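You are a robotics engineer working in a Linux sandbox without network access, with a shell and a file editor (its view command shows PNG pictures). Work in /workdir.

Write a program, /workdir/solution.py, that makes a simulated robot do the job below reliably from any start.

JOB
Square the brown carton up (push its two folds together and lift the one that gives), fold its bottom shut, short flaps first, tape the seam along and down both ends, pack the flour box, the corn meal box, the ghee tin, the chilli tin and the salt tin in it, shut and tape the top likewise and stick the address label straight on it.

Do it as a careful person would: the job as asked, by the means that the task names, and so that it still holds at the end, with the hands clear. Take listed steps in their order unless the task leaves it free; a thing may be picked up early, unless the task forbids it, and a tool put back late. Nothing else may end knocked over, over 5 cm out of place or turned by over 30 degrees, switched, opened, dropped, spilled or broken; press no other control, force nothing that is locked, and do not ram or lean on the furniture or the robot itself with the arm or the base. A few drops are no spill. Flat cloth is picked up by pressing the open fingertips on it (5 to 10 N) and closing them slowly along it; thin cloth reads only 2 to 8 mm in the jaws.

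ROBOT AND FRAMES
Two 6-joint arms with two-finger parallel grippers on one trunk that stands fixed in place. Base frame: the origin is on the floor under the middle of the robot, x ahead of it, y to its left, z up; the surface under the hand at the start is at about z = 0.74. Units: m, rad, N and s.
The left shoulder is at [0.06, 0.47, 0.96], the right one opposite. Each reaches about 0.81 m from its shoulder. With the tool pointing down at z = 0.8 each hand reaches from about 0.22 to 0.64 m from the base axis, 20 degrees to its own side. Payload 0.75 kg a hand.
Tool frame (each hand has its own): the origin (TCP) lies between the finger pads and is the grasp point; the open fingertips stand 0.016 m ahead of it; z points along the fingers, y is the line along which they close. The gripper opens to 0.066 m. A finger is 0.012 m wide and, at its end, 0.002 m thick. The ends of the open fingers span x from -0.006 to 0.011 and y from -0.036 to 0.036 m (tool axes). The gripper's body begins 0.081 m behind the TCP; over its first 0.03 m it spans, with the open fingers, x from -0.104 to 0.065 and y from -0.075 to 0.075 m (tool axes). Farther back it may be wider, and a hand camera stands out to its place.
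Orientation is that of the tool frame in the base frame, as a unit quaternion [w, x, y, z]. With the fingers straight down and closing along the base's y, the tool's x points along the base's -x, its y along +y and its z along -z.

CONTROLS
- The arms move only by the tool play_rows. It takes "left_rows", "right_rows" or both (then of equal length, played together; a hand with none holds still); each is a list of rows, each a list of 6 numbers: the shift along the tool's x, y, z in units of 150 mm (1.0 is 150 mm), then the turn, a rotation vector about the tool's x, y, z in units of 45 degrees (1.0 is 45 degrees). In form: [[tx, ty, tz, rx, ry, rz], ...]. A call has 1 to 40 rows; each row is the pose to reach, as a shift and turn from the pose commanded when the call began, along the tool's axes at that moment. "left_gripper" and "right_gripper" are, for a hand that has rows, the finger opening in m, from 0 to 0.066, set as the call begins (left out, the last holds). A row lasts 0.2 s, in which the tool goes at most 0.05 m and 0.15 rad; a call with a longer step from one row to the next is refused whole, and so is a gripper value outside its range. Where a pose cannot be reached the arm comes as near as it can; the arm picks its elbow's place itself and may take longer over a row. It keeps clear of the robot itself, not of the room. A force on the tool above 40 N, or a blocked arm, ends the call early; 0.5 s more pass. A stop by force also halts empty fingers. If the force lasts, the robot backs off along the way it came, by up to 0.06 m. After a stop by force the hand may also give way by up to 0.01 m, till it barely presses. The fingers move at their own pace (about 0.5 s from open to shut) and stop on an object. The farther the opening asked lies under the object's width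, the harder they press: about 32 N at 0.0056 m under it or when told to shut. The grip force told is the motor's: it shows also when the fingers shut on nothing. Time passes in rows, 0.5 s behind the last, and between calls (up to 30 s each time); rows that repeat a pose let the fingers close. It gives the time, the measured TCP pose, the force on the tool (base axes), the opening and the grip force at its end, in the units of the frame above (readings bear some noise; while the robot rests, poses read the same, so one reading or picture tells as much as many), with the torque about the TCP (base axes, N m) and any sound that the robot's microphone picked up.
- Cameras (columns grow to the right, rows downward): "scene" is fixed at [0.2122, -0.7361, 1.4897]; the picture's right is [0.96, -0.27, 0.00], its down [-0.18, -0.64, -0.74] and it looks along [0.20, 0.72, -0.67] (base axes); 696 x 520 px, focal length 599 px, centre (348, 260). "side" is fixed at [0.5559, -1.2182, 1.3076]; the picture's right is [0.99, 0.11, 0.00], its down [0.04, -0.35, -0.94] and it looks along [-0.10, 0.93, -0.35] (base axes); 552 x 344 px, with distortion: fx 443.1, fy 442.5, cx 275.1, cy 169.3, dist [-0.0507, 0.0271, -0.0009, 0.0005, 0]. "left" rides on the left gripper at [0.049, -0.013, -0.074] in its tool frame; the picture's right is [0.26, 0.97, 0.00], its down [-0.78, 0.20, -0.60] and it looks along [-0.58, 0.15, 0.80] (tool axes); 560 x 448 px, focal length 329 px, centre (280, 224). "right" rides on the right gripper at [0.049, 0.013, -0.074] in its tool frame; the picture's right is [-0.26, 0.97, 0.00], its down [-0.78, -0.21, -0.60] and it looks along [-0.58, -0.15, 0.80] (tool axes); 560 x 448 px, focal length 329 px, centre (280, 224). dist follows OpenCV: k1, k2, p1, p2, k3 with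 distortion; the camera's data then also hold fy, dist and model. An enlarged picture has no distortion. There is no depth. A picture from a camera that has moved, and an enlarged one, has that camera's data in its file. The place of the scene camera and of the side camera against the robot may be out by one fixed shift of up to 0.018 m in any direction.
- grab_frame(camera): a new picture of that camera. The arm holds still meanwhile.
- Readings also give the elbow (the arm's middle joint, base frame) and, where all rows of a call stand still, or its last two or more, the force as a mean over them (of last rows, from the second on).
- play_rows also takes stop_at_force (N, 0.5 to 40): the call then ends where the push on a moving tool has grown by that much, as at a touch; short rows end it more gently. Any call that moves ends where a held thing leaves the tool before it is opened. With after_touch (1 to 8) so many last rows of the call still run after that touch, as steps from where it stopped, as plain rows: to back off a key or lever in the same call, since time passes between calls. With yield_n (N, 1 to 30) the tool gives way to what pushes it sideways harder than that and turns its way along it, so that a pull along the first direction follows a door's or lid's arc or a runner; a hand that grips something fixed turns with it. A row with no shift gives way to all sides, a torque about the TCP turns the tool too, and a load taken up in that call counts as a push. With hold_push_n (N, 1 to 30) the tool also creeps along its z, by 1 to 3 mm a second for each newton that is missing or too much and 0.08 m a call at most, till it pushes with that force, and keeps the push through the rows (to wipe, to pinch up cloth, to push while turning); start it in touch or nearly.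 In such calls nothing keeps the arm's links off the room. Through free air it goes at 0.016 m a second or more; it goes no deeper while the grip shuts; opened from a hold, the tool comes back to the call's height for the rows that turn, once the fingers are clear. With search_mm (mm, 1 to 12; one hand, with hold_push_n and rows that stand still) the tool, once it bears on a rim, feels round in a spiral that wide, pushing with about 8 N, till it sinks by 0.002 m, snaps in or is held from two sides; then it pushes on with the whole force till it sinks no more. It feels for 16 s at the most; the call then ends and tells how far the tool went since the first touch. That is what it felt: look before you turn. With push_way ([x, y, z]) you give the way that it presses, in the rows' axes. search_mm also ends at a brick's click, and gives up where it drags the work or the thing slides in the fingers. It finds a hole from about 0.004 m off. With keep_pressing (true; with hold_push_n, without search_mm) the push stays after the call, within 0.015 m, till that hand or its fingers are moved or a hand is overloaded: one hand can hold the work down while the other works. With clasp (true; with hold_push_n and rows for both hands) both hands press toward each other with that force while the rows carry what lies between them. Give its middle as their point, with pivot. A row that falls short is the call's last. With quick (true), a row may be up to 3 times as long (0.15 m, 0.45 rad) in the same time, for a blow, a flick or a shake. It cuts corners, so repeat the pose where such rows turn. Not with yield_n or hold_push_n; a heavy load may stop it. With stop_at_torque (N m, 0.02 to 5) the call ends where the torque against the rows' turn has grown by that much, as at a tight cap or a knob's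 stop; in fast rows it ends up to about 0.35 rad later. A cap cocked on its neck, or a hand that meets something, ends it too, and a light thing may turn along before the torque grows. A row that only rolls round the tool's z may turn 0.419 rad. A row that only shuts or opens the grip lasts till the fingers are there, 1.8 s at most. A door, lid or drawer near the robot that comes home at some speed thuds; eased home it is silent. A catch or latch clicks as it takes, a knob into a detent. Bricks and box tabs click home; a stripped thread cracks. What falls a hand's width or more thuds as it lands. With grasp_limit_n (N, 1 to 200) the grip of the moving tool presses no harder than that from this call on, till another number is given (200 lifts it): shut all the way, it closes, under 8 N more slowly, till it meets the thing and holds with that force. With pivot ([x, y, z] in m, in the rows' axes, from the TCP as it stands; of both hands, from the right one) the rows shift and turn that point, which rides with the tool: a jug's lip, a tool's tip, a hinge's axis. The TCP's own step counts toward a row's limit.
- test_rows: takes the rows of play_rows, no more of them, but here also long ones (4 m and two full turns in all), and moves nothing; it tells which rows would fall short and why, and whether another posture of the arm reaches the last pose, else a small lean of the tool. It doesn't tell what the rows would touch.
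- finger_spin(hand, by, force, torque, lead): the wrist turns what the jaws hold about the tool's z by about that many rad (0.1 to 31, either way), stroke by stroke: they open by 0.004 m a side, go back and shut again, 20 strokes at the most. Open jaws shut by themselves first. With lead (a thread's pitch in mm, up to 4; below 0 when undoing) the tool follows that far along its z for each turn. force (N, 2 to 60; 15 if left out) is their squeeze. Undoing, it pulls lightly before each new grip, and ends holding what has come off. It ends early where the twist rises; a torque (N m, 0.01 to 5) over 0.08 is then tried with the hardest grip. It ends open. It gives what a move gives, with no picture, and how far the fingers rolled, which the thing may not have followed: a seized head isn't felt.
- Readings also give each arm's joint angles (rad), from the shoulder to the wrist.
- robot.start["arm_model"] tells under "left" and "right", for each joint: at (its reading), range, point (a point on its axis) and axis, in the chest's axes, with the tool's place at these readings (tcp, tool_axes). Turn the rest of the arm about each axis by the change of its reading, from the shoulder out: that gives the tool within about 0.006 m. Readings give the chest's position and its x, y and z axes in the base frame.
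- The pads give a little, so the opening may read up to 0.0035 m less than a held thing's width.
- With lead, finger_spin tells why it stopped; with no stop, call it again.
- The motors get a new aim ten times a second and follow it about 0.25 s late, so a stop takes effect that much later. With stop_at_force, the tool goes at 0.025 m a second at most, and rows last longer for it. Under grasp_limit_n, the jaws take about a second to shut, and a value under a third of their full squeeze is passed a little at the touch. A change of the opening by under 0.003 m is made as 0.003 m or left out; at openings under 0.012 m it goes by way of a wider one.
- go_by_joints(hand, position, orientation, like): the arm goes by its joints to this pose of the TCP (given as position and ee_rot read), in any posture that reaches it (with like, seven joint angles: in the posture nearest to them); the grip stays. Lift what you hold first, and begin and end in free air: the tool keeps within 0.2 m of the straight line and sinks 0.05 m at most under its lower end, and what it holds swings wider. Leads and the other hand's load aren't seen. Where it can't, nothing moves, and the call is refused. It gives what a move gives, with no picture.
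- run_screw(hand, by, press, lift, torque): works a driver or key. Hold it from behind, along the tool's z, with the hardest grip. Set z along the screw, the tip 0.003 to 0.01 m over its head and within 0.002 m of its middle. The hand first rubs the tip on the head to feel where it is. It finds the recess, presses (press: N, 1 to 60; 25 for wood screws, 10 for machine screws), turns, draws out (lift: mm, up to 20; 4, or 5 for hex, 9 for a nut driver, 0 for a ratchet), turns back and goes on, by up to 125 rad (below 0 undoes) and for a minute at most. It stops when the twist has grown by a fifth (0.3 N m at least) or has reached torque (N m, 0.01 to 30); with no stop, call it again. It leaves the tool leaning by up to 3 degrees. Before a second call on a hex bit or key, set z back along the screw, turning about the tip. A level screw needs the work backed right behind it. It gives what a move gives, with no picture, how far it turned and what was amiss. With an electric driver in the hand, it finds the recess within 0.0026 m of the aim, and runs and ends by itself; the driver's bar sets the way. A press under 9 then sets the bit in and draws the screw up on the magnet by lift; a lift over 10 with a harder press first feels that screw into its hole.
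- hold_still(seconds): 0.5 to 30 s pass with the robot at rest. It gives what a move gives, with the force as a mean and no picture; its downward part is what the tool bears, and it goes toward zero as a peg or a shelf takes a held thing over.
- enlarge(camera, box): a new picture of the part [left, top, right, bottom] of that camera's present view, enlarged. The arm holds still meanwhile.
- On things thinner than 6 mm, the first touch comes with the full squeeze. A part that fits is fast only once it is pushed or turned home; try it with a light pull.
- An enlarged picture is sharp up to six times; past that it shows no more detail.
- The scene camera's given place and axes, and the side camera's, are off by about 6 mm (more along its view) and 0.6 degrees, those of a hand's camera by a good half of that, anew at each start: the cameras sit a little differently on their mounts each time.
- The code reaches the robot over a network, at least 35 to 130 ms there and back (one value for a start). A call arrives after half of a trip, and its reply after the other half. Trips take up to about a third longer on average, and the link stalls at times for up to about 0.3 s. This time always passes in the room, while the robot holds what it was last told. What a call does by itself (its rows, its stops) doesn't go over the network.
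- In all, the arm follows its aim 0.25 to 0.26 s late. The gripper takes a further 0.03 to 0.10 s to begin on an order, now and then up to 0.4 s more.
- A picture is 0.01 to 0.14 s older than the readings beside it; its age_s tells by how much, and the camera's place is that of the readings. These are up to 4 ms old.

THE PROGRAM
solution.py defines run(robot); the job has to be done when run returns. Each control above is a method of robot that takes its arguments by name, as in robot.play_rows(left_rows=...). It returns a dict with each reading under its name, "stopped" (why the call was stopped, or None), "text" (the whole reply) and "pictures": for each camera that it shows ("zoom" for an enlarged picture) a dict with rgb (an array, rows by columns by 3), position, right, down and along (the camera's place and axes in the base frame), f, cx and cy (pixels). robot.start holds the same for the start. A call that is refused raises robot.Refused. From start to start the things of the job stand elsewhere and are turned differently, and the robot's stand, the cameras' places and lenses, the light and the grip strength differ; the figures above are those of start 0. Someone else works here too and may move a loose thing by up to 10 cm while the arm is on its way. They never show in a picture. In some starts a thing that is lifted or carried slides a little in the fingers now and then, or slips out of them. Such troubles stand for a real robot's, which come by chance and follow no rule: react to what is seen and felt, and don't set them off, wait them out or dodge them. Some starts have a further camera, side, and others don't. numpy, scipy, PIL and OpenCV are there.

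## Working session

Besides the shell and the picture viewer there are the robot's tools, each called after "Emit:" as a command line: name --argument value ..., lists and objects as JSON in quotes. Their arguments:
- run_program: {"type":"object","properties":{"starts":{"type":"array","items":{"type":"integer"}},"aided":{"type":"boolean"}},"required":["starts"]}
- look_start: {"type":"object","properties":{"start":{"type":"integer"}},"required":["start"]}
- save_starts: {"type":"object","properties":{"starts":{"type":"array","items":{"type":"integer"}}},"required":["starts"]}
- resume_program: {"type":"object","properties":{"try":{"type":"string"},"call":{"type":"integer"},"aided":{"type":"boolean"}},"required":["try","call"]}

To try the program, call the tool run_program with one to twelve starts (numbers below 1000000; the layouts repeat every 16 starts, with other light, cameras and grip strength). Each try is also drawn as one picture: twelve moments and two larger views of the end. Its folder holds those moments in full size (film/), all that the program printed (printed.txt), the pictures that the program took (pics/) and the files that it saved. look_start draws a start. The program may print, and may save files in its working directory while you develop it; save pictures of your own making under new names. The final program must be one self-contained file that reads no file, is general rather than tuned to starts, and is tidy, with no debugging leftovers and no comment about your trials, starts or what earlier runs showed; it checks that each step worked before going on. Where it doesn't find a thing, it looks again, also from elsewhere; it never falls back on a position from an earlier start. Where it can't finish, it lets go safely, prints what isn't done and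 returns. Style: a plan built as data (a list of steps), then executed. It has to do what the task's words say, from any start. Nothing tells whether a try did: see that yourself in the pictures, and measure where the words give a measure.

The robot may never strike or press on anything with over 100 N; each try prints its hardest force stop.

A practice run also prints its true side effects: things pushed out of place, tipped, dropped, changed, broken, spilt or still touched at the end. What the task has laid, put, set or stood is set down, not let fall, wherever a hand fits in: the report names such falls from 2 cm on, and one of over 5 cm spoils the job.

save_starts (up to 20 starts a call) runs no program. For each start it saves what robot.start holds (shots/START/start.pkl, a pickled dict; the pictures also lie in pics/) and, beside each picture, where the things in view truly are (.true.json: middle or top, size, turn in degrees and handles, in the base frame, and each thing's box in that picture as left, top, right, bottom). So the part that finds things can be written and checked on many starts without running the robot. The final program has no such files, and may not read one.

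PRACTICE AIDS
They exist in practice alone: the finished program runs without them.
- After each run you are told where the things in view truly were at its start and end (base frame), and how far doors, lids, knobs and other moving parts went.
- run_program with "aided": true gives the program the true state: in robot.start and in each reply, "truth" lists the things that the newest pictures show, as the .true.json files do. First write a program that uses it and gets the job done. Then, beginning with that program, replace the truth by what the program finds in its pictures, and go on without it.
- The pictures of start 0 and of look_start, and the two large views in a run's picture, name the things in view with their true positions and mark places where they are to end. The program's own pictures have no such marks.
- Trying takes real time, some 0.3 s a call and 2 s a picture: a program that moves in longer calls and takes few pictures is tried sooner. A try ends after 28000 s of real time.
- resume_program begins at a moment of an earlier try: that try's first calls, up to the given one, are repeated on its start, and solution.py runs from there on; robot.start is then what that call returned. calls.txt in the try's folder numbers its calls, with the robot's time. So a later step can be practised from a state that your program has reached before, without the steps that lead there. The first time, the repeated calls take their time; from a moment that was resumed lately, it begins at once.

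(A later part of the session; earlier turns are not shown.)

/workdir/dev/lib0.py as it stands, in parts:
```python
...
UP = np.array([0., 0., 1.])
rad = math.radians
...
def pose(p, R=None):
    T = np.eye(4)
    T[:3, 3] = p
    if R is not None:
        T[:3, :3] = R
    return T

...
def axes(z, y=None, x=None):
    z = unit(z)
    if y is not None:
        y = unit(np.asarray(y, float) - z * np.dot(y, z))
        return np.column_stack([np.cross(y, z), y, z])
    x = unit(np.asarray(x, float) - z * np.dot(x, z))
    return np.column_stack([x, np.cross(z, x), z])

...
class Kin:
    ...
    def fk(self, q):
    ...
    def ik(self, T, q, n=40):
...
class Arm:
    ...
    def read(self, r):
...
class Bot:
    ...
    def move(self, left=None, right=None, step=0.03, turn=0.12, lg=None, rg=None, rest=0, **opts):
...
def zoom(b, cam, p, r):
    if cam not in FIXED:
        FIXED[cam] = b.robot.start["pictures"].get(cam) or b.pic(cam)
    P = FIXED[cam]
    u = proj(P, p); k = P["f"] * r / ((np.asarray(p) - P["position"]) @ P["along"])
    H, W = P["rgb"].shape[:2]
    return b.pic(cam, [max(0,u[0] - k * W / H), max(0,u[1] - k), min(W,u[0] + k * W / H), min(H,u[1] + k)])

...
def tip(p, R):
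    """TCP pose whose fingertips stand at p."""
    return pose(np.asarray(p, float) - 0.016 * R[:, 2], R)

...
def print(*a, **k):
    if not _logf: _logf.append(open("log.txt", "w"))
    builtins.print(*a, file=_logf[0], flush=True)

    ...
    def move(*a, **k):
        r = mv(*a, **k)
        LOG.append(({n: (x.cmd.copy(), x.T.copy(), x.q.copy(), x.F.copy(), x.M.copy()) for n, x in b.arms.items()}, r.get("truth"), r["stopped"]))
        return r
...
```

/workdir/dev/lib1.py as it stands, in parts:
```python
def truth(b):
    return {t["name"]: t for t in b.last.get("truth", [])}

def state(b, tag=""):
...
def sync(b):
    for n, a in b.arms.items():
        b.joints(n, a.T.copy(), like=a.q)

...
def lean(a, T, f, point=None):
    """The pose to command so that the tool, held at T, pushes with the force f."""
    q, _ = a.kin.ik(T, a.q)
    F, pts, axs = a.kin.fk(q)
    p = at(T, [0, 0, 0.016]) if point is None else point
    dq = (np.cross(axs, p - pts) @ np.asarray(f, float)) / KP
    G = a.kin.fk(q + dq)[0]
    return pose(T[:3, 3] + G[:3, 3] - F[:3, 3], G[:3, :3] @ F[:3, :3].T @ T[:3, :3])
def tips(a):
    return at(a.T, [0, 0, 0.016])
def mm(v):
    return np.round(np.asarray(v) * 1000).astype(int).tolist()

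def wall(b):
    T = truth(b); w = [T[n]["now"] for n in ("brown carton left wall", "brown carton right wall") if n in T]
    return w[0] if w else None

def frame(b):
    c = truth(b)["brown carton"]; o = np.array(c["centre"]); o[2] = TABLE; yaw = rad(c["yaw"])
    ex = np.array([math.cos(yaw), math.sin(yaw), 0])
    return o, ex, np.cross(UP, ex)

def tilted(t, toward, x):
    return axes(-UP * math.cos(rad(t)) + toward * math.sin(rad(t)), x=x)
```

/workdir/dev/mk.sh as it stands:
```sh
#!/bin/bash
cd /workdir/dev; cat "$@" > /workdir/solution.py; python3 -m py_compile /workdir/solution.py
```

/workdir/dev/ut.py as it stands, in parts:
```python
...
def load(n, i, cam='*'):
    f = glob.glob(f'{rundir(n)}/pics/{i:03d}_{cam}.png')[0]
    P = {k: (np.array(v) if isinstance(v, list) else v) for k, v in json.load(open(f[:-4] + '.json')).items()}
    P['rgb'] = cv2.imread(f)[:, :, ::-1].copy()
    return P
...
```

View /workdir/start0/pics/000_scene.png

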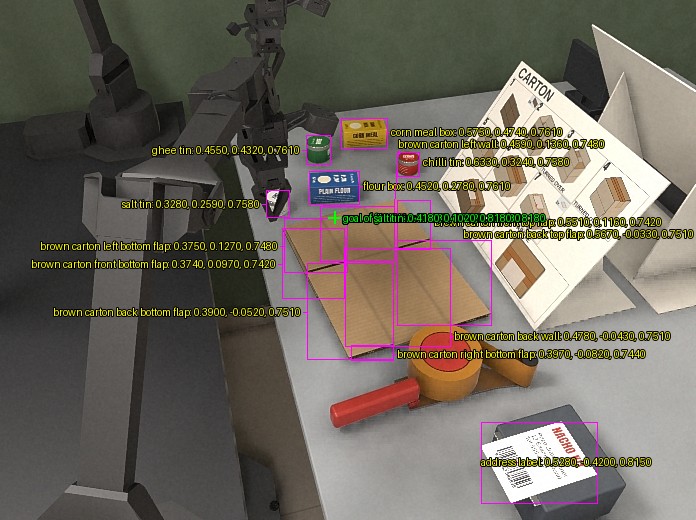

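```bash
cd /workdir/dev; cat >> lib1.py <<'EOF'

def open_up(b):
    o, ex, ey = frame(b)
    RL = tilted(38, ex, -ey)
    L = lambda d, z=0.002: tip(o + (-0.110 + d) * ex + z * UP, RL)
    def R(d, z=0.002, t=5):
        return tip(o + (0.260 - d) * ex + z * UP, tilted(t, -ex, -ex))
    b.move(left=[L(-0.012, 0.04), L(-0.012)], right=[R(-0.012, 0.04), R(-0.012)], lg=0, rg=0.04, step=0.015)
    b.move(left=[L(0), lean(b.L, L(0), 5 * ex)], right=[R(0), lean(b.R, R(0), -5 * ex - 2 * UP)], step=0.008)
    for f, z in ((9, 0.015), (9, 0.03), (12, 0.03), (15, 0.035), (18, 0.04)):
        d = -(b.R.p - R(0)[:3, 3]) @ ex
        b.move(left=lean(b.L, L(0), f * ex), right=lean(b.R, R(d, z), -f * ex), step=0.008)
        print(f, "th", wall(b), "t", truth(b)["brown carton"]["tilt"], "tips", mm(tips(b.L) - o), mm(tips(b.R) - o), "D", mm(np.linalg.norm(tips(b.L) - tips(b.R))), b.last["stopped"])
        if wall(b) > 6: break
    else:
        return False
    for th, f in ((25, 10), (35, 7), (45, 5), (58, 3), (70, 3)):
        a = rad(th)
        T = R(0.15 * (1 - math.cos(a)) + 0.004, 0.15 * math.sin(a) - 0.002, np.interp(th, [25, 70], [5, 25]))
        b.move(left=lean(b.L, L(0), f * ex), right=lean(b.R, T, -f * ex), step=0.008)
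        print(th, "th", wall(b), "t", truth(b)["brown carton"]["tilt"], "tips", mm(tips(b.L) - o), mm(tips(b.R) - o), "D", mm(np.linalg.norm(tips(b.L) - tips(b.R))), b.last["stopped"])
    return True
EOF
cat > e9.py <<'EOF'
def main(b):
    sync(b)
    o, ex, ey = frame(b)
    open_up(b); state(b)
    zoom(b, "scene", o + 0.12 * ex + 0.05 * UP, 0.22); zoom(b, "side", o + 0.12 * ex + 0.05 * UP, 0.22)
EOF
./mk.sh lib0.py lib1.py e9.py
```

```text
(no output)
```

Emit:
run_program --starts '[8]' --aided true

```text
start 8: the program ran to its end; ended at 17 s after 11 calls; force stops 1, the hardest at 40 N; side effects: kit carton left is still touched; picture: runs/020_start8/film.png
truly, at the start (base frame, m): brown carton middle [0.438, 0.176, 0.742], turned -90.0 degrees; flour box middle [0.456, 0.448, 0.761], turned -35.0 degrees; brown carton inside top [0.394, 0.176, 0.818], turned -90.0 degrees; corn meal box middle [0.575, 0.519, 0.761], turned 24.0 degrees; ghee tin middle [0.298, 0.356, 0.761], turned -72.0 degrees; chilli tin middle [0.446, 0.635, 0.758], turned -171.0 degrees; salt tin middle [0.28, 0.47, 0.758], turned 159.0 degrees; address label middle [0.438, -0.37, 0.815], turned -64.0 degrees; brown carton back bottom flap middle [0.35, 0.026, 0.751], turned to 0.0 degrees (shut 90.0, open 0.0); brown carton right bottom flap middle [0.354, -0.004, 0.744], turned to -0.0 degrees (shut 90.0, open 0.0); brown carton front bottom flap middle [0.349, 0.176, 0.742], turned to 0.0 degrees (shut 90.0, open 0.0); brown carton back wall middle [0.439, 0.026, 0.751], turned to 178.0 degrees (shut 90.0, open 0.0); brown carton left bottom flap middle [0.353, 0.206, 0.748], turned to 0.0 degrees (shut 90.0, open 0.0); brown carton right wall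 middle [0.439, -0.004, 0.744], turned to 2.0 degrees (shut 90.0, open 0.0); brown carton left wall middle [0.438, 0.206, 0.748], turned to 2.0 degrees (shut 90.0, open 0.0); brown carton back top flap middle [0.527, 0.026, 0.751], turned to 0.0 degrees (shut 90.0, open 0.0)
truly, at the end (base frame, m): brown carton middle [0.442, 0.198, 0.742], turned -93.0 degrees; flour box middle [0.484, 0.434, 0.761], turned -37.0 degrees; brown carton inside top [0.397, 0.2, 0.818], turned -93.0 degrees; corn meal box middle [0.575, 0.519, 0.761], turned 24.0 degrees; ghee tin middle [0.298, 0.356, 0.761], turned -72.0 degrees; chilli tin middle [0.446, 0.635, 0.758], turned -171.0 degrees; salt tin middle [0.28, 0.47, 0.758], turned 159.0 degrees; address label middle [0.438, -0.37, 0.815], turned -64.0 degrees; brown carton left wall middle [0.443, 0.228, 0.748], turned to 2.0 degrees (shut 90.0, open 0.0); brown carton back bottom flap middle [0.346, 0.052, 0.751], turned to 0.0 degrees (shut 90.0, open 0.0); brown carton left bottom flap middle [0.358, 0.232, 0.748], turned to 0.0 degrees (shut 90.0, open 0.0); brown carton back wall middle [0.435, 0.048, 0.751], turned to 178.0 degrees (shut 90.0, open 0.0); brown carton right bottom flap middle [0.349, 0.022, 0.744], turned to -0.0 degrees (shut 90.0, open 0.0); brown carton right wall middle [0.434, 0.018, 0.744], turned to 2.0 degrees (shut 90.0, open 0.0); brown carton front bottom flap middle [0.353, 0.202, 0.742], turned to 0.0 degrees (shut 90.0, open 0.0); brown carton left top flap middle [0.528, 0.224, 0.748], turned to 0.0 degrees (shut 90.0, open 0.0)
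truly, parts that move: brown carton back bottom flap turns from 90 (shut) to 0 (open) degrees: 0 at the start, 0 to 0 on the way, 0 at the end; brown carton right bottom flap turns from 90 (shut) to 0 (open) degrees: -0 at the start, -0 to -0 on the way, -0 at the end; brown carton front bottom flap turns from 90 (shut) to 0 (open) degrees: 0 at the start, 0 to 0 on the way, 0 at the end; brown carton back wall turns from 90 (shut) to 0 (open) degrees: 178 at the start, 178 to 178 on the way, 178 at the end; brown carton left bottom flap turns from 90 (shut) to 0 (open) degrees: 0 at the start, 0 to 0 on the way, 0 at the end; brown carton right wall turns from 90 (shut) to 0 (open) degrees: 2 at the start, 2 to 2 on the way, 2 at the end; brown carton left wall turns from 90 (shut) to 0 (open) degrees: 2 at the start, 2 to 2 on the way, 2 at the end; brown carton back top flap turns from 90 (shut) to 0 (open) degrees: 0 at the start, 0 to 0 on the way, 0 at the end
```

```bash
cd /workdir; dev/lg; python3 dev/mont.py l 'pics/*zoom.png'; cat $(ls -d runs/* | tail -1)/calls.txt | cut -c1-100
```

```text
9 th 2.0 t 0 tips [8, 103, 19] [-21, -222, 24] D 326 None
9 th 2.0 t 0 tips [8, 102, 19] [-24, -194, 41] D 299 None
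12 th 2.0 t 0 tips [6, 96, 21] [-36, -157, 42] D 257 None
15 th 2.0 t 0 tips [-9, 77, 13] [-49, -110, 48] D 194 None
18 th 2.0 t 0 tips [-9, 77, 13] [-50, -109, 49] D 193 None
     B=178 Bb=0 C[442, 198, 742] y-93 t0 Fb=0 L=2 Lb=0 Lt=0 R=2 Rb=-0
/workdir/runs/020_start8 2 (520, 1392, 3)
1 0.8 s go_by_joints
2 1.6 s go_by_joints
3 7.5 s play_rows
4 9.3 s play_rows
5 10.9 s play_rows
6 12.2 s play_rows
7 13.8 s play_rows
8 15.8 s play_rows
9 16.6 s play_rows
10 16.6 s enlarge
11 16.7 s enlarge
```

View /tmp/m.png

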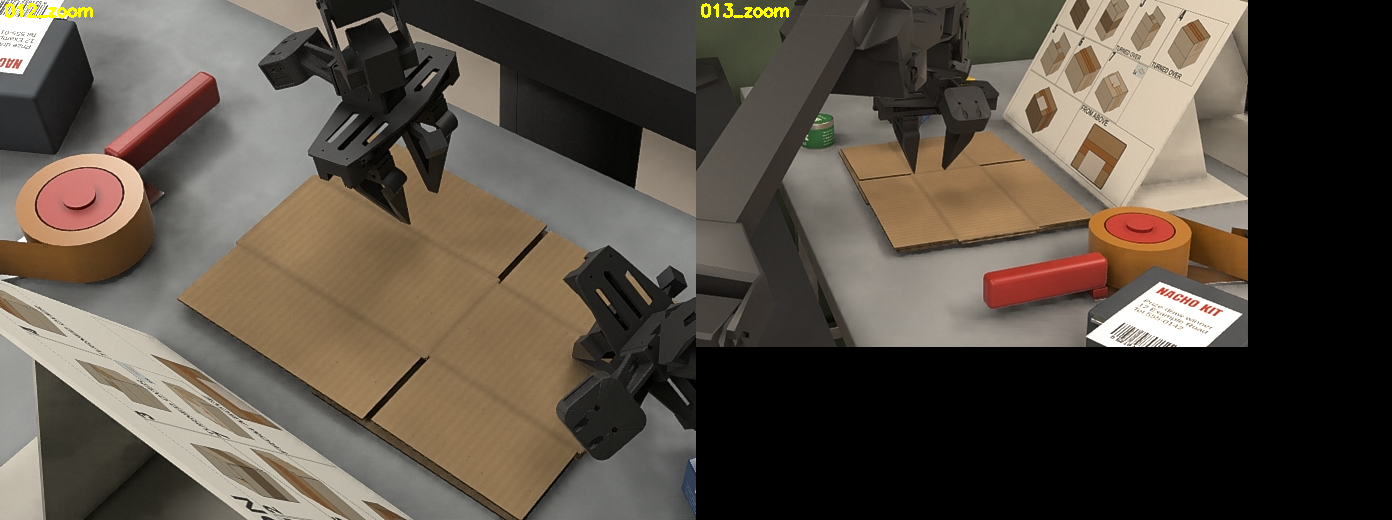

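```bash
cd /workdir/dev; python3 - <<'EOF'
s=open('lib1.py').read()
s=s.replace("RL = tilted(38, ex, -ey)","RL = tilted(14, ex, -ex)").replace("lg=0, rg=0.04, step=0.015)","lg=0.04, rg=0.04, step=0.015)")
s=s.replace("def R(d, z=0.002, t=5):","def R(d, z=0.002, t=24):").replace("tilted(t, -ex, -ex))","tilted(t, -ex, ex))").replace("np.interp(th, [25, 70], [5, 25])","np.interp(th, [25, 70], [24, 35])")
s=s.replace("b.move(left=[L(-0.012, 0.04), L(-0.012)], right=[R(-0.012, 0.04), R(-0.012)], lg","b.move(left=[L(-0.012, 0.09), L(-0.012, 0.04), L(-0.012)], right=[R(-0.012, 0.09), R(-0.012, 0.04), R(-0.012)], lg")
open('lib1.py','w').write(s)
EOF
./mk.sh lib0.py lib1.py e9.py
```

```text
(no output)
```

Emit:
run_program --starts '[8]' --aided true

```text
start 8: the program ran to its end; ended at 15 s after 11 calls; force stops 0; side effects: kit carton is still touched; kit carton right is still touched; kit carton back is still touched; kit carton left is still touched; picture: runs/021_start8/film.png
truly, at the start (base frame, m): brown carton middle [0.438, 0.176, 0.742], turned -90.0 degrees; flour box middle [0.456, 0.448, 0.761], turned -35.0 degrees; brown carton inside top [0.394, 0.176, 0.818], turned -90.0 degrees; corn meal box middle [0.575, 0.519, 0.761], turned 24.0 degrees; ghee tin middle [0.298, 0.356, 0.761], turned -72.0 degrees; chilli tin middle [0.446, 0.635, 0.758], turned -171.0 degrees; salt tin middle [0.28, 0.47, 0.758], turned 159.0 degrees; address label middle [0.438, -0.37, 0.815], turned -64.0 degrees; brown carton back bottom flap middle [0.35, 0.026, 0.751], turned to 0.0 degrees (shut 90.0, open 0.0); brown carton right bottom flap middle [0.354, -0.004, 0.744], turned to -0.0 degrees (shut 90.0, open 0.0); brown carton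 front bottom flap middle [0.349, 0.176, 0.742], turned to 0.0 degrees (shut 90.0, open 0.0); brown carton back wall middle [0.439, 0.026, 0.751], turned to 178.0 degrees (shut 90.0, open 0.0); brown carton left bottom flap middle [0.353, 0.206, 0.748], turned to 0.0 degrees (shut 90.0, open 0.0); brown carton right wall middle [0.439, -0.004, 0.744], turned to 2.0 degrees (shut 90.0, open 0.0); brown carton left wall middle [0.438, 0.206, 0.748], turned to 2.0 degrees (shut 90.0, open 0.0); brown carton back top flap middle [0.527, 0.026, 0.751], turned to 0.0 degrees (shut 90.0, open 0.0)
truly, at the end (base frame, m): brown carton middle [0.442, 0.183, 0.742], turned -92.0 degrees; flour box middle [0.456, 0.448, 0.761], turned -35.0 degrees; brown carton inside top [0.397, 0.184, 0.818], turned -92.0 degrees; corn meal box middle [0.575, 0.519, 0.761], turned 24.0 degrees; ghee tin middle [0.298, 0.356, 0.761], turned -72.0 degrees; chilli tin middle [0.446, 0.635, 0.758], turned -171.0 degrees; salt tin middle [0.28, 0.47, 0.758], turned 159.0 degrees; address label middle [0.438, -0.37, 0.815], turned -64.0 degrees; brown carton left wall middle [0.443, 0.213, 0.753], turned to 5.6 degrees (shut 90.0, open 0.0); brown carton right wall middle [0.437, 0.003, 0.749], turned to 5.6 degrees (shut 90.0, open 0.0); brown carton left bottom flap middle [0.358, 0.216, 0.753], turned to 0.0 degrees (shut 90.0, open 0.0); brown carton right bottom flap middle [0.352, 0.006, 0.749], turned to -0.0 degrees (shut 90.0, open 0.0); brown carton back wall middle [0.438, 0.034, 0.76], turned to 174.4 degrees (shut 90.0, open 0.0); brown carton left top flap middle [0.528, 0.211, 0.753], turned to 0.0 degrees (shut 90.0, open 0.0); brown carton right top flap middle [0.522, 0.001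, 0.749], turned to -0.0 degrees (shut 90.0, open 0.0); brown carton back bottom flap middle [0.349, 0.036, 0.76], turned to 0.0 degrees (shut 90.0, open 0.0)
truly, parts that move: brown carton back bottom flap turns from 90 (shut) to 0 (open) degrees: 0 at the start, 0 to 0 on the way, 0 at the end; brown carton right bottom flap turns from 90 (shut) to 0 (open) degrees: -0 at the start, -0 to -0 on the way, -0 at the end; brown carton front bottom flap turns from 90 (shut) to 0 (open) degrees: 0 at the start, 0 to 0 on the way, 0 at the end; brown carton back wall turns from 90 (shut) to 0 (open) degrees: 178 at the start, 174.4 to 178 on the way, 174.4 at the end; brown carton left bottom flap turns from 90 (shut) to 0 (open) degrees: 0 at the start, 0 to 0 on the way, 0 at the end; brown carton right wall turns from 90 (shut) to 0 (open) degrees: 2 at the start, 2 to 5.6 on the way, 5.6 at the end; brown carton left wall turns from 90 (shut) to 0 (open) degrees: 2 at the start, 2 to 5.6 on the way, 5.6 at the end; brown carton back top flap turns from 90 (shut) to 0 (open) degrees: 0 at the start, 0 to 0 on the way, 0 at the end
```

```bash
cd /workdir; dev/lg; python3 dev/mont.py l -s 0.8 'pics/*zoom.png'; cat $(ls -d runs/* | tail -1)/calls.txt | tail -3
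```

```text
9 th 2.0 t 0 tips [1, 115, 5] [-14, -252, 4] D 367 None
9 th 2.0 t 0 tips [1, 114, 5] [-16, -252, 8] D 366 None
12 th 3.3 t 0 tips [1, 114, 5] [-16, -251, 10] D 366 None
15 th 4.2 t 0 tips [1, 114, 5] [-16, -251, 11] D 366 None
18 th 5.6 t 0 tips [1, 114, 5] [-16, -251, 14] D 365 None
     B=174 Bb=0 C[442, 183, 742] y-92 t0 L=6 Lb=0 Lt=0 R=6 Rb=-0 Rt=-0
/workdir/runs/021_start8 2 (416, 1114, 3)
9 14.3 s play_rows
10 14.4 s enlarge
11 14.5 s enlarge
```

View /tmp/m.png

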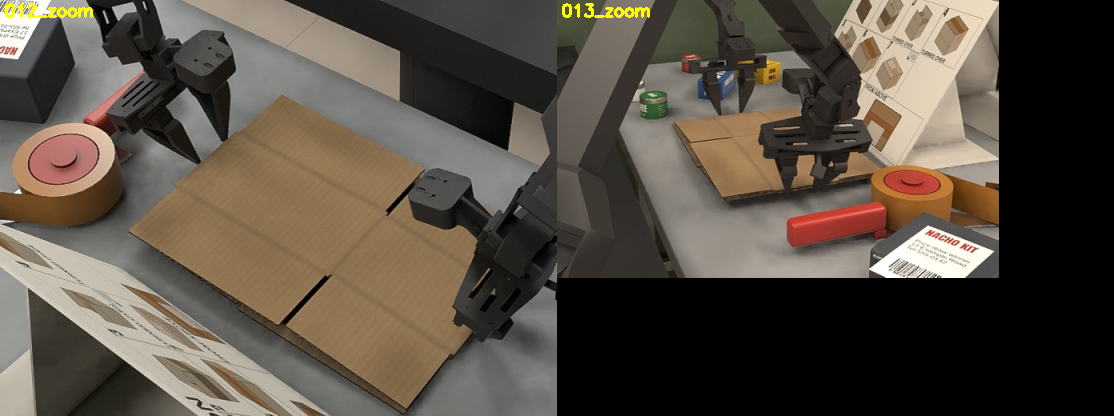

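```bash
cd /workdir/dev; cat > e10.py <<'EOF'
def main(b):
    sync(b)
    rng = np.random.default_rng(1)
    D = []
    cur = {}
    for i in range(70):
        W = {}
        for n, s in (("left", 1), ("right", -1)):
            a = b.arms[n]
            while True:
                if i % 5 == 0:
                    p = [rng.uniform(0.32, 0.55), s * rng.uniform(0.1, 0.4), rng.uniform(0.98, 1.1)]
                    R = Rot.from_rotvec(rng.uniform(-0.6, 0.6, 3)).as_matrix() @ axes(-UP, y=[0, 1, 0])
                    T = pose(p, R)
                else:
                    T = pose(cur[n][:3, 3] + rng.uniform(-0.05, 0.05, 3), Rot.from_rotvec(rng.uniform(-0.25, 0.25, 3)).as_matrix() @ cur[n][:3, :3])
                q, e = a.kin.ik(T, a.q)
                if e < 2e-4 and abs(q[4]) > 0.35 and q[2] > 0.35 and np.abs(q - a.q).max() < 1.5: break
            W[n] = T
            if i % 5 == 0: cur[n] = T
        q0 = {n: a.q.copy() for n, a in b.arms.items()}
        b.move(left=W["left"], right=W["right"], step=0.02, turn=0.1, rest=1)
        for n, a in b.arms.items():
            # the model's own offset cancels: IK of the command against IK of the reading
            D.append((n, q0[n], a.kin.ik(a.cmd, a.q)[0], a.kin.ik(a.T, a.q)[0], a.q.copy(), a.F.copy(), a.M.copy(), a.cmd.copy(), a.T.copy(), b.last["stopped"]))
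    pickle.dump(D, open("id.pkl", "wb"))
EOF
./mk.sh lib0.py lib1.py e10.py
```

```text
(no output)
```

Emit:
run_program --starts '[8,3]'

```text
start 8: the program ran to its end; ended at 145 s after 72 calls; force stops 0; side effects: none; picture: runs/022_start8/film.png
truly, at the start (base frame, m): brown carton middle [0.438, 0.176, 0.742], turned -90.0 degrees; flour box middle [0.456, 0.448, 0.761], turned -35.0 degrees; brown carton inside top [0.394, 0.176, 0.818], turned -90.0 degrees; corn meal box middle [0.575, 0.519, 0.761], turned 24.0 degrees; ghee tin middle [0.298, 0.356, 0.761], turned -72.0 degrees; chilli tin middle [0.446, 0.635, 0.758], turned -171.0 degrees; salt tin middle [0.28, 0.47, 0.758], turned 159.0 degrees; address label middle [0.438, -0.37, 0.815], turned -64.0 degrees; brown carton back bottom flap middle [0.35, 0.026, 0.751], turned to 0.0 degrees (shut 90.0, open 0.0); brown carton right bottom flap middle [0.354, -0.004, 0.744], turned to -0.0 degrees (shut 90.0, open 0.0); brown carton front bottom flap middle [0.349, 0.176, 0.742], turned to 0.0 degrees (shut 90.0, open 0.0); brown carton back wall middle [0.439, 0.026, 0.751], turned to 178.0 degrees (shut 90.0, open 0.0); brown carton left bottom flap middle [0.353, 0.206, 0.748], turned to 0.0 degrees (shut 90.0, open 0.0); brown carton right wall middle [0.439, -0.004, 0.744], turned to 2.0 degrees (shut 90.0, open 0.0); brown carton left wall middle [0.438, 0.206, 0.748], turned to 2.0 degrees (shut 90.0, open 0.0); brown carton back top flap middle [0.527, 0.026, 0.751], turned to 0.0 degrees (shut 90.0, open 0.0)
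truly, at the end (base frame, m): brown carton middle [0.438, 0.176, 0.742], turned -90.0 degrees; flour box middle [0.456, 0.448, 0.761], turned -35.0 degrees; brown carton inside top [0.394, 0.176, 0.818], turned -90.0 degrees; corn meal box middle [0.575, 0.519, 0.761], turned 24.0 degrees; ghee tin middle [0.298, 0.356, 0.761], turned -72.0 degrees; chilli tin middle [0.446, 0.635, 0.758], turned -171.0 degrees; salt tin middle [0.28, 0.47, 0.758], turned 159.0 degrees; address label middle [0.438, -0.37, 0.815], turned -64.0 degrees; brown carton left wall middle [0.438, 0.206, 0.748], turned to 2.0 degrees (shut 90.0, open 0.0); brown carton left top flap middle [0.523, 0.206, 0.748], turned to 0.0 degrees (shut 90.0, open 0.0); brown carton left bottom flap middle [0.353, 0.206, 0.748], turned to 0.0 degrees (shut 90.0, open 0.0); brown carton front top flap middle [0.527, 0.176, 0.742], turned to 0.0 degrees (shut 90.0, open 0.0); brown carton front bottom flap middle [0.349, 0.176, 0.742], turned to 0.0 degrees (shut 90.0, open 0.0); label feeder middle [0.461, -0.359, 0.777], turned -64.0 degrees; carton leaflet middle [0.704, 0.149, 0.873], turned -93.0 degrees; brown carton back wall middle [0.439, 0.026, 0.751], turned to 178.0 degrees (shut 90.0, open 0.0)
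truly, parts that move: brown carton back bottom flap turns from 90 (shut) to 0 (open) degrees: 0 at the start, 0 to 0 on the way, 0 at the end; brown carton right bottom flap turns from 90 (shut) to 0 (open) degrees: -0 at the start, -0 to -0 on the way, -0 at the end; brown carton front bottom flap turns from 90 (shut) to 0 (open) degrees: 0 at the start, 0 to 0 on the way, 0 at the end; brown carton back wall turns from 90 (shut) to 0 (open) degrees: 178 at the start, 178 to 178 on the way, 178 at the end; brown carton left bottom flap turns from 90 (shut) to 0 (open) degrees: 0 at the start, 0 to 0 on the way, 0 at the end; brown carton right wall turns from 90 (shut) to 0 (open) degrees: 2 at the start, 2 to 2 on the way, 2 at the end; brown carton left wall turns from 90 (shut) to 0 (open) degrees: 2 at the start, 2 to 2 on the way, 2 at the end; brown carton back top flap turns from 90 (shut) to 0 (open) degrees: 0 at the start, 0 to 0 on the way, 0 at the end

start 3: the program ran to its end; ended at 146 s after 72 calls; force stops 0; side effects: none; picture: runs/022_start3/film.png
truly, at the start (base frame, m): brown carton middle [0.369, 0.206, 0.742], turned -80.0 degrees; flour box middle [0.594, 0.34, 0.761], turned 102.0 degrees; brown carton inside top [0.325, 0.199, 0.818], turned -80.0 degrees; corn meal box middle [0.336, 0.544, 0.761], turned 82.0 degrees; ghee tin middle [0.608, 0.475, 0.761], turned -56.0 degrees; chilli tin middle [0.525, 0.426, 0.758], turned 84.0 degrees; salt tin middle [0.286, 0.375, 0.758], turned -155.0 degrees; address label middle [0.431, -0.408, 0.815], turned -61.0 degrees; brown carton back bottom flap middle [0.307, 0.044, 0.751], turned to 0.0 degrees (shut 90.0, open 0.0); brown carton right bottom flap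 middle [0.316, 0.015, 0.744], turned to -0.0 degrees (shut 90.0, open 0.0); brown carton back wall middle [0.394, 0.059, 0.751], turned to 178.0 degrees (shut 90.0, open 0.0); brown carton right wall middle [0.399, 0.029, 0.744], turned to 2.0 degrees (shut 90.0, open 0.0); brown carton back top flap middle [0.482, 0.073, 0.751], turned to 0.0 degrees (shut 90.0, open 0.0); brown carton right top flap middle [0.483, 0.043, 0.744], turned to -0.0 degrees (shut 90.0, open 0.0); red tape gun middle [0.424, -0.199, 0.769], turned 0.0 degrees; brown carton front bottom flap middle [0.282, 0.192, 0.742], turned to 0.0 degrees (shut 90.0, open 0.0)
truly, at the end (base frame, m): brown carton middle [0.369, 0.206, 0.742], turned -80.0 degrees; flour box middle [0.594, 0.34, 0.761], turned 102.0 degrees; brown carton inside top [0.325, 0.199, 0.818], turned -80.0 degrees; corn meal box middle [0.336, 0.544, 0.761], turned 82.0 degrees; ghee tin middle [0.608, 0.475, 0.761], turned -56.0 degrees; chilli tin middle [0.525, 0.426, 0.758], turned 84.0 degrees; salt tin middle [0.286, 0.375, 0.758], turned -155.0 degrees; address label middle [0.431, -0.408, 0.815], turned -61.0 degrees; brown carton left top flap middle [0.448, 0.25, 0.748], turned to 0.0 degrees (shut 90.0, open 0.0); brown carton front top flap middle [0.457, 0.221, 0.742], turned to 0.0 degrees (shut 90.0, open 0.0); brown carton left wall middle [0.364, 0.236, 0.748], turned to 2.0 degrees (shut 90.0, open 0.0); brown carton left bottom flap middle [0.28, 0.222, 0.748], turned to 0.0 degrees (shut 90.0, open 0.0); brown carton front bottom flap middle [0.282, 0.192, 0.742], turned to 0.0 degrees (shut 90.0, open 0.0); label feeder middle [0.454, -0.396, 0.777], turned -61.0 degrees; red tape gun middle [0.424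, -0.199, 0.769], turned 0.0 degrees; brown carton back top flap middle [0.482, 0.073, 0.751], turned to 0.0 degrees (shut 90.0, open 0.0)
truly, parts that move: brown carton back bottom flap turns from 90 (shut) to 0 (open) degrees: 0 at the start, 0 to 0 on the way, 0 at the end; brown carton right bottom flap turns from 90 (shut) to 0 (open) degrees: -0 at the start, -0 to -0 on the way, -0 at the end; brown carton back wall turns from 90 (shut) to 0 (open) degrees: 178 at the start, 178 to 178 on the way, 178 at the end; brown carton right wall turns from 90 (shut) to 0 (open) degrees: 2 at the start, 2 to 2 on the way, 2 at the end; brown carton back top flap turns from 90 (shut) to 0 (open) degrees: 0 at the start, 0 to 0 on the way, 0 at the end; brown carton right top flap turns from 90 (shut) to 0 (open) degrees: -0 at the start, -0 to -0 on the way, -0 at the end; brown carton front bottom flap turns from 90 (shut) to 0 (open) degrees: 0 at the start, 0 to 0 on the way, 0 at the end; brown carton left top flap turns from 90 (shut) to 0 (open) degrees: 0 at the start, 0 to 0 on the way, 0 at the end
```

```bash
cd /workdir/dev; cat > fit5.py <<'EOF'
import pickle, numpy as np, sys
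exec(open('lib0.py').read().split("import builtins")[0])
import cv2
ims=[]
for s in (8,3):
    D=pickle.load(open(f'/workdir/runs/022_start{s}/id.pkl','rb'))
    st=pickle.load(open(f'/workdir/shots/{s}/start.pkl','rb'))
    for n in ('left','right'):
        kin=Kin(st['arm_model'][n],np.array(st['chest position']))
        d=[x for x in D if x[0]==n]
        q0=np.array([x[1] for x in d]); qc=np.array([x[2] for x in d]); qm=np.array([x[3] for x in d]); q=np.array([x[4] for x in d])
        e=qc-qm; dq=q-q0
        out=[]
        for j in range(6):
            m=np.abs(dq[:,j])>0.01
            up=m&(dq[:,j]>0); dn=m&(dq[:,j]<0)
            out.append(f"j{j} +{e[up,j].mean()*1000:.0f}±{e[up,j].std()*1000:.0f} -{e[dn,j].mean()*1000:.0f}±{e[dn,j].std()*1000:.0f}")
        print(s,n,' | '.join(out), 'model', np.abs(q-qm).max(0).round(3))
        # gravity lever
        lev=[]
        for x in d:
            F,pts,axs=kin.fk(x[4]); 
            lev.append([[np.cross(axs[j],P-pts[j])[2] for P in (pts[2],pts[4],F[:3,3])] for j in range(6)])
        lev=np.array(lev)
        for j in (1,2,4):
            for sg in (1,-1):
                m=dq[:,j]*sg>0.01
                A=np.c_[np.ones(m.sum()),lev[m,j,1 if j<4 else 2]]
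                c=np.linalg.lstsq(A,e[m,j],rcond=None)[0]
                print('   j',j,sg,m.sum(),(c*1000).round(1),'res',((A@c-e[m,j]).std()*1000).round(1),'lev',A[:,1].min().round(2),A[:,1].max().round(2))
EOF
python3 fit5.py
```

```text
8 left j0 +2±2 --3±2 | j1 +-5±3 --27±8 | j2 +0±5 --15±6 | j3 +3±4 --3±4 | j4 +3±4 --4±4 | j5 +3±3 --4±4 model [0.002 0.004 0.008 0.003 0.005 0.004]
   j 1 1 34 [ 1.6 15.2] res 2.6 lev -0.56 -0.25
   j 1 -1 33 [-6.3 50.1] res 6.7 lev -0.52 -0.23
   j 2 1 32 [16.2 54.9] res 4.9 lev -0.3 -0.27
   j 2 -1 37 [ -69.3 -184.2] res 5.6 lev -0.3 -0.28
   j 4 1 32 [ 2.3 20.3] res 3.5 lev -0.1 0.12
   j 4 -1 37 [-4.2 35.8] res 4.1 lev -0.13 0.09
8 right j0 +2±3 --4±2 | j1 +-4±3 --22±7 | j2 +-0±4 --16±5 | j3 +3±4 --3±4 | j4 +5±3 --5±4 | j5 +2±5 --4±4 model [0.002 0.002 0.003 0.003 0.003 0.005]
   j 1 1 32 [ 2.  15.4] res 2.7 lev -0.51 -0.21
   j 1 -1 36 [ 5.6 81.1] res 2.9 lev -0.46 -0.18
   j 2 1 37 [-26.9 -92.1] res 3.6 lev -0.3 -0.26
   j 2 -1 32 [-8.3 26.2] res 5.0 lev -0.3 -0.27
   j 4 1 36 [ 4.5 18.2] res 3.4 lev -0.08 0.12
   j 4 -1 29 [-4.2 25.5] res 3.8 lev -0.12 0.08
3 left j0 +1±2 --3±2 | j1 +-4±2 --25±7 | j2 +0±4 --17±4 | j3 +4±4 --3±5 | j4 +4±3 --3±3 | j5 +1±4 --4±3 model [0.002 0.007 0.011 0.004 0.006 0.004]
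   j 1 1 34 [ 3.4 16.9] res 2.0 lev -0.56 -0.25
   j 1 -1 32 [-4.4 51.3] res 6.0 lev -0.52 -0.23
   j 2 1 33 [ -54.3 -186. ] res 3.9 lev -0.3 -0.27
   j 2 -1 36 [ 22.  130.4] res 3.5 lev -0.3 -0.27
   j 4 1 33 [ 2.8 33. ] res 2.7 lev -0.1 0.12
   j 4 -1 37 [-2.8 15.2] res 3.0 lev -0.13 0.09
3 right j0 +4±2 --2±3 | j1 +-2±2 --23±6 | j2 +-2±3 --16±4 | j3 +2±4 --4±3 | j4 +5±3 --4±3 | j5 +5±4 --3±3 model [0.002 0.003 0.005 0.004 0.003 0.004]
   j 1 1 33 [ 1.9 11.2] res 2.0 lev -0.51 -0.21
   j 1 -1 36 [ 2.  74.2] res 2.4 lev -0.46 -0.18
   j 2 1 37 [-18.6 -58. ] res 3.0 lev -0.3 -0.26
   j 2 -1 33 [ 5.3 70.8] res 4.1 lev -0.3 -0.27
   j 4 1 36 [ 4.8 23.1] res 3.0 lev -0.08 0.12
   j 4 -1 29 [-3.1 46.2] res 2.1 lev -0.12 0.08
```

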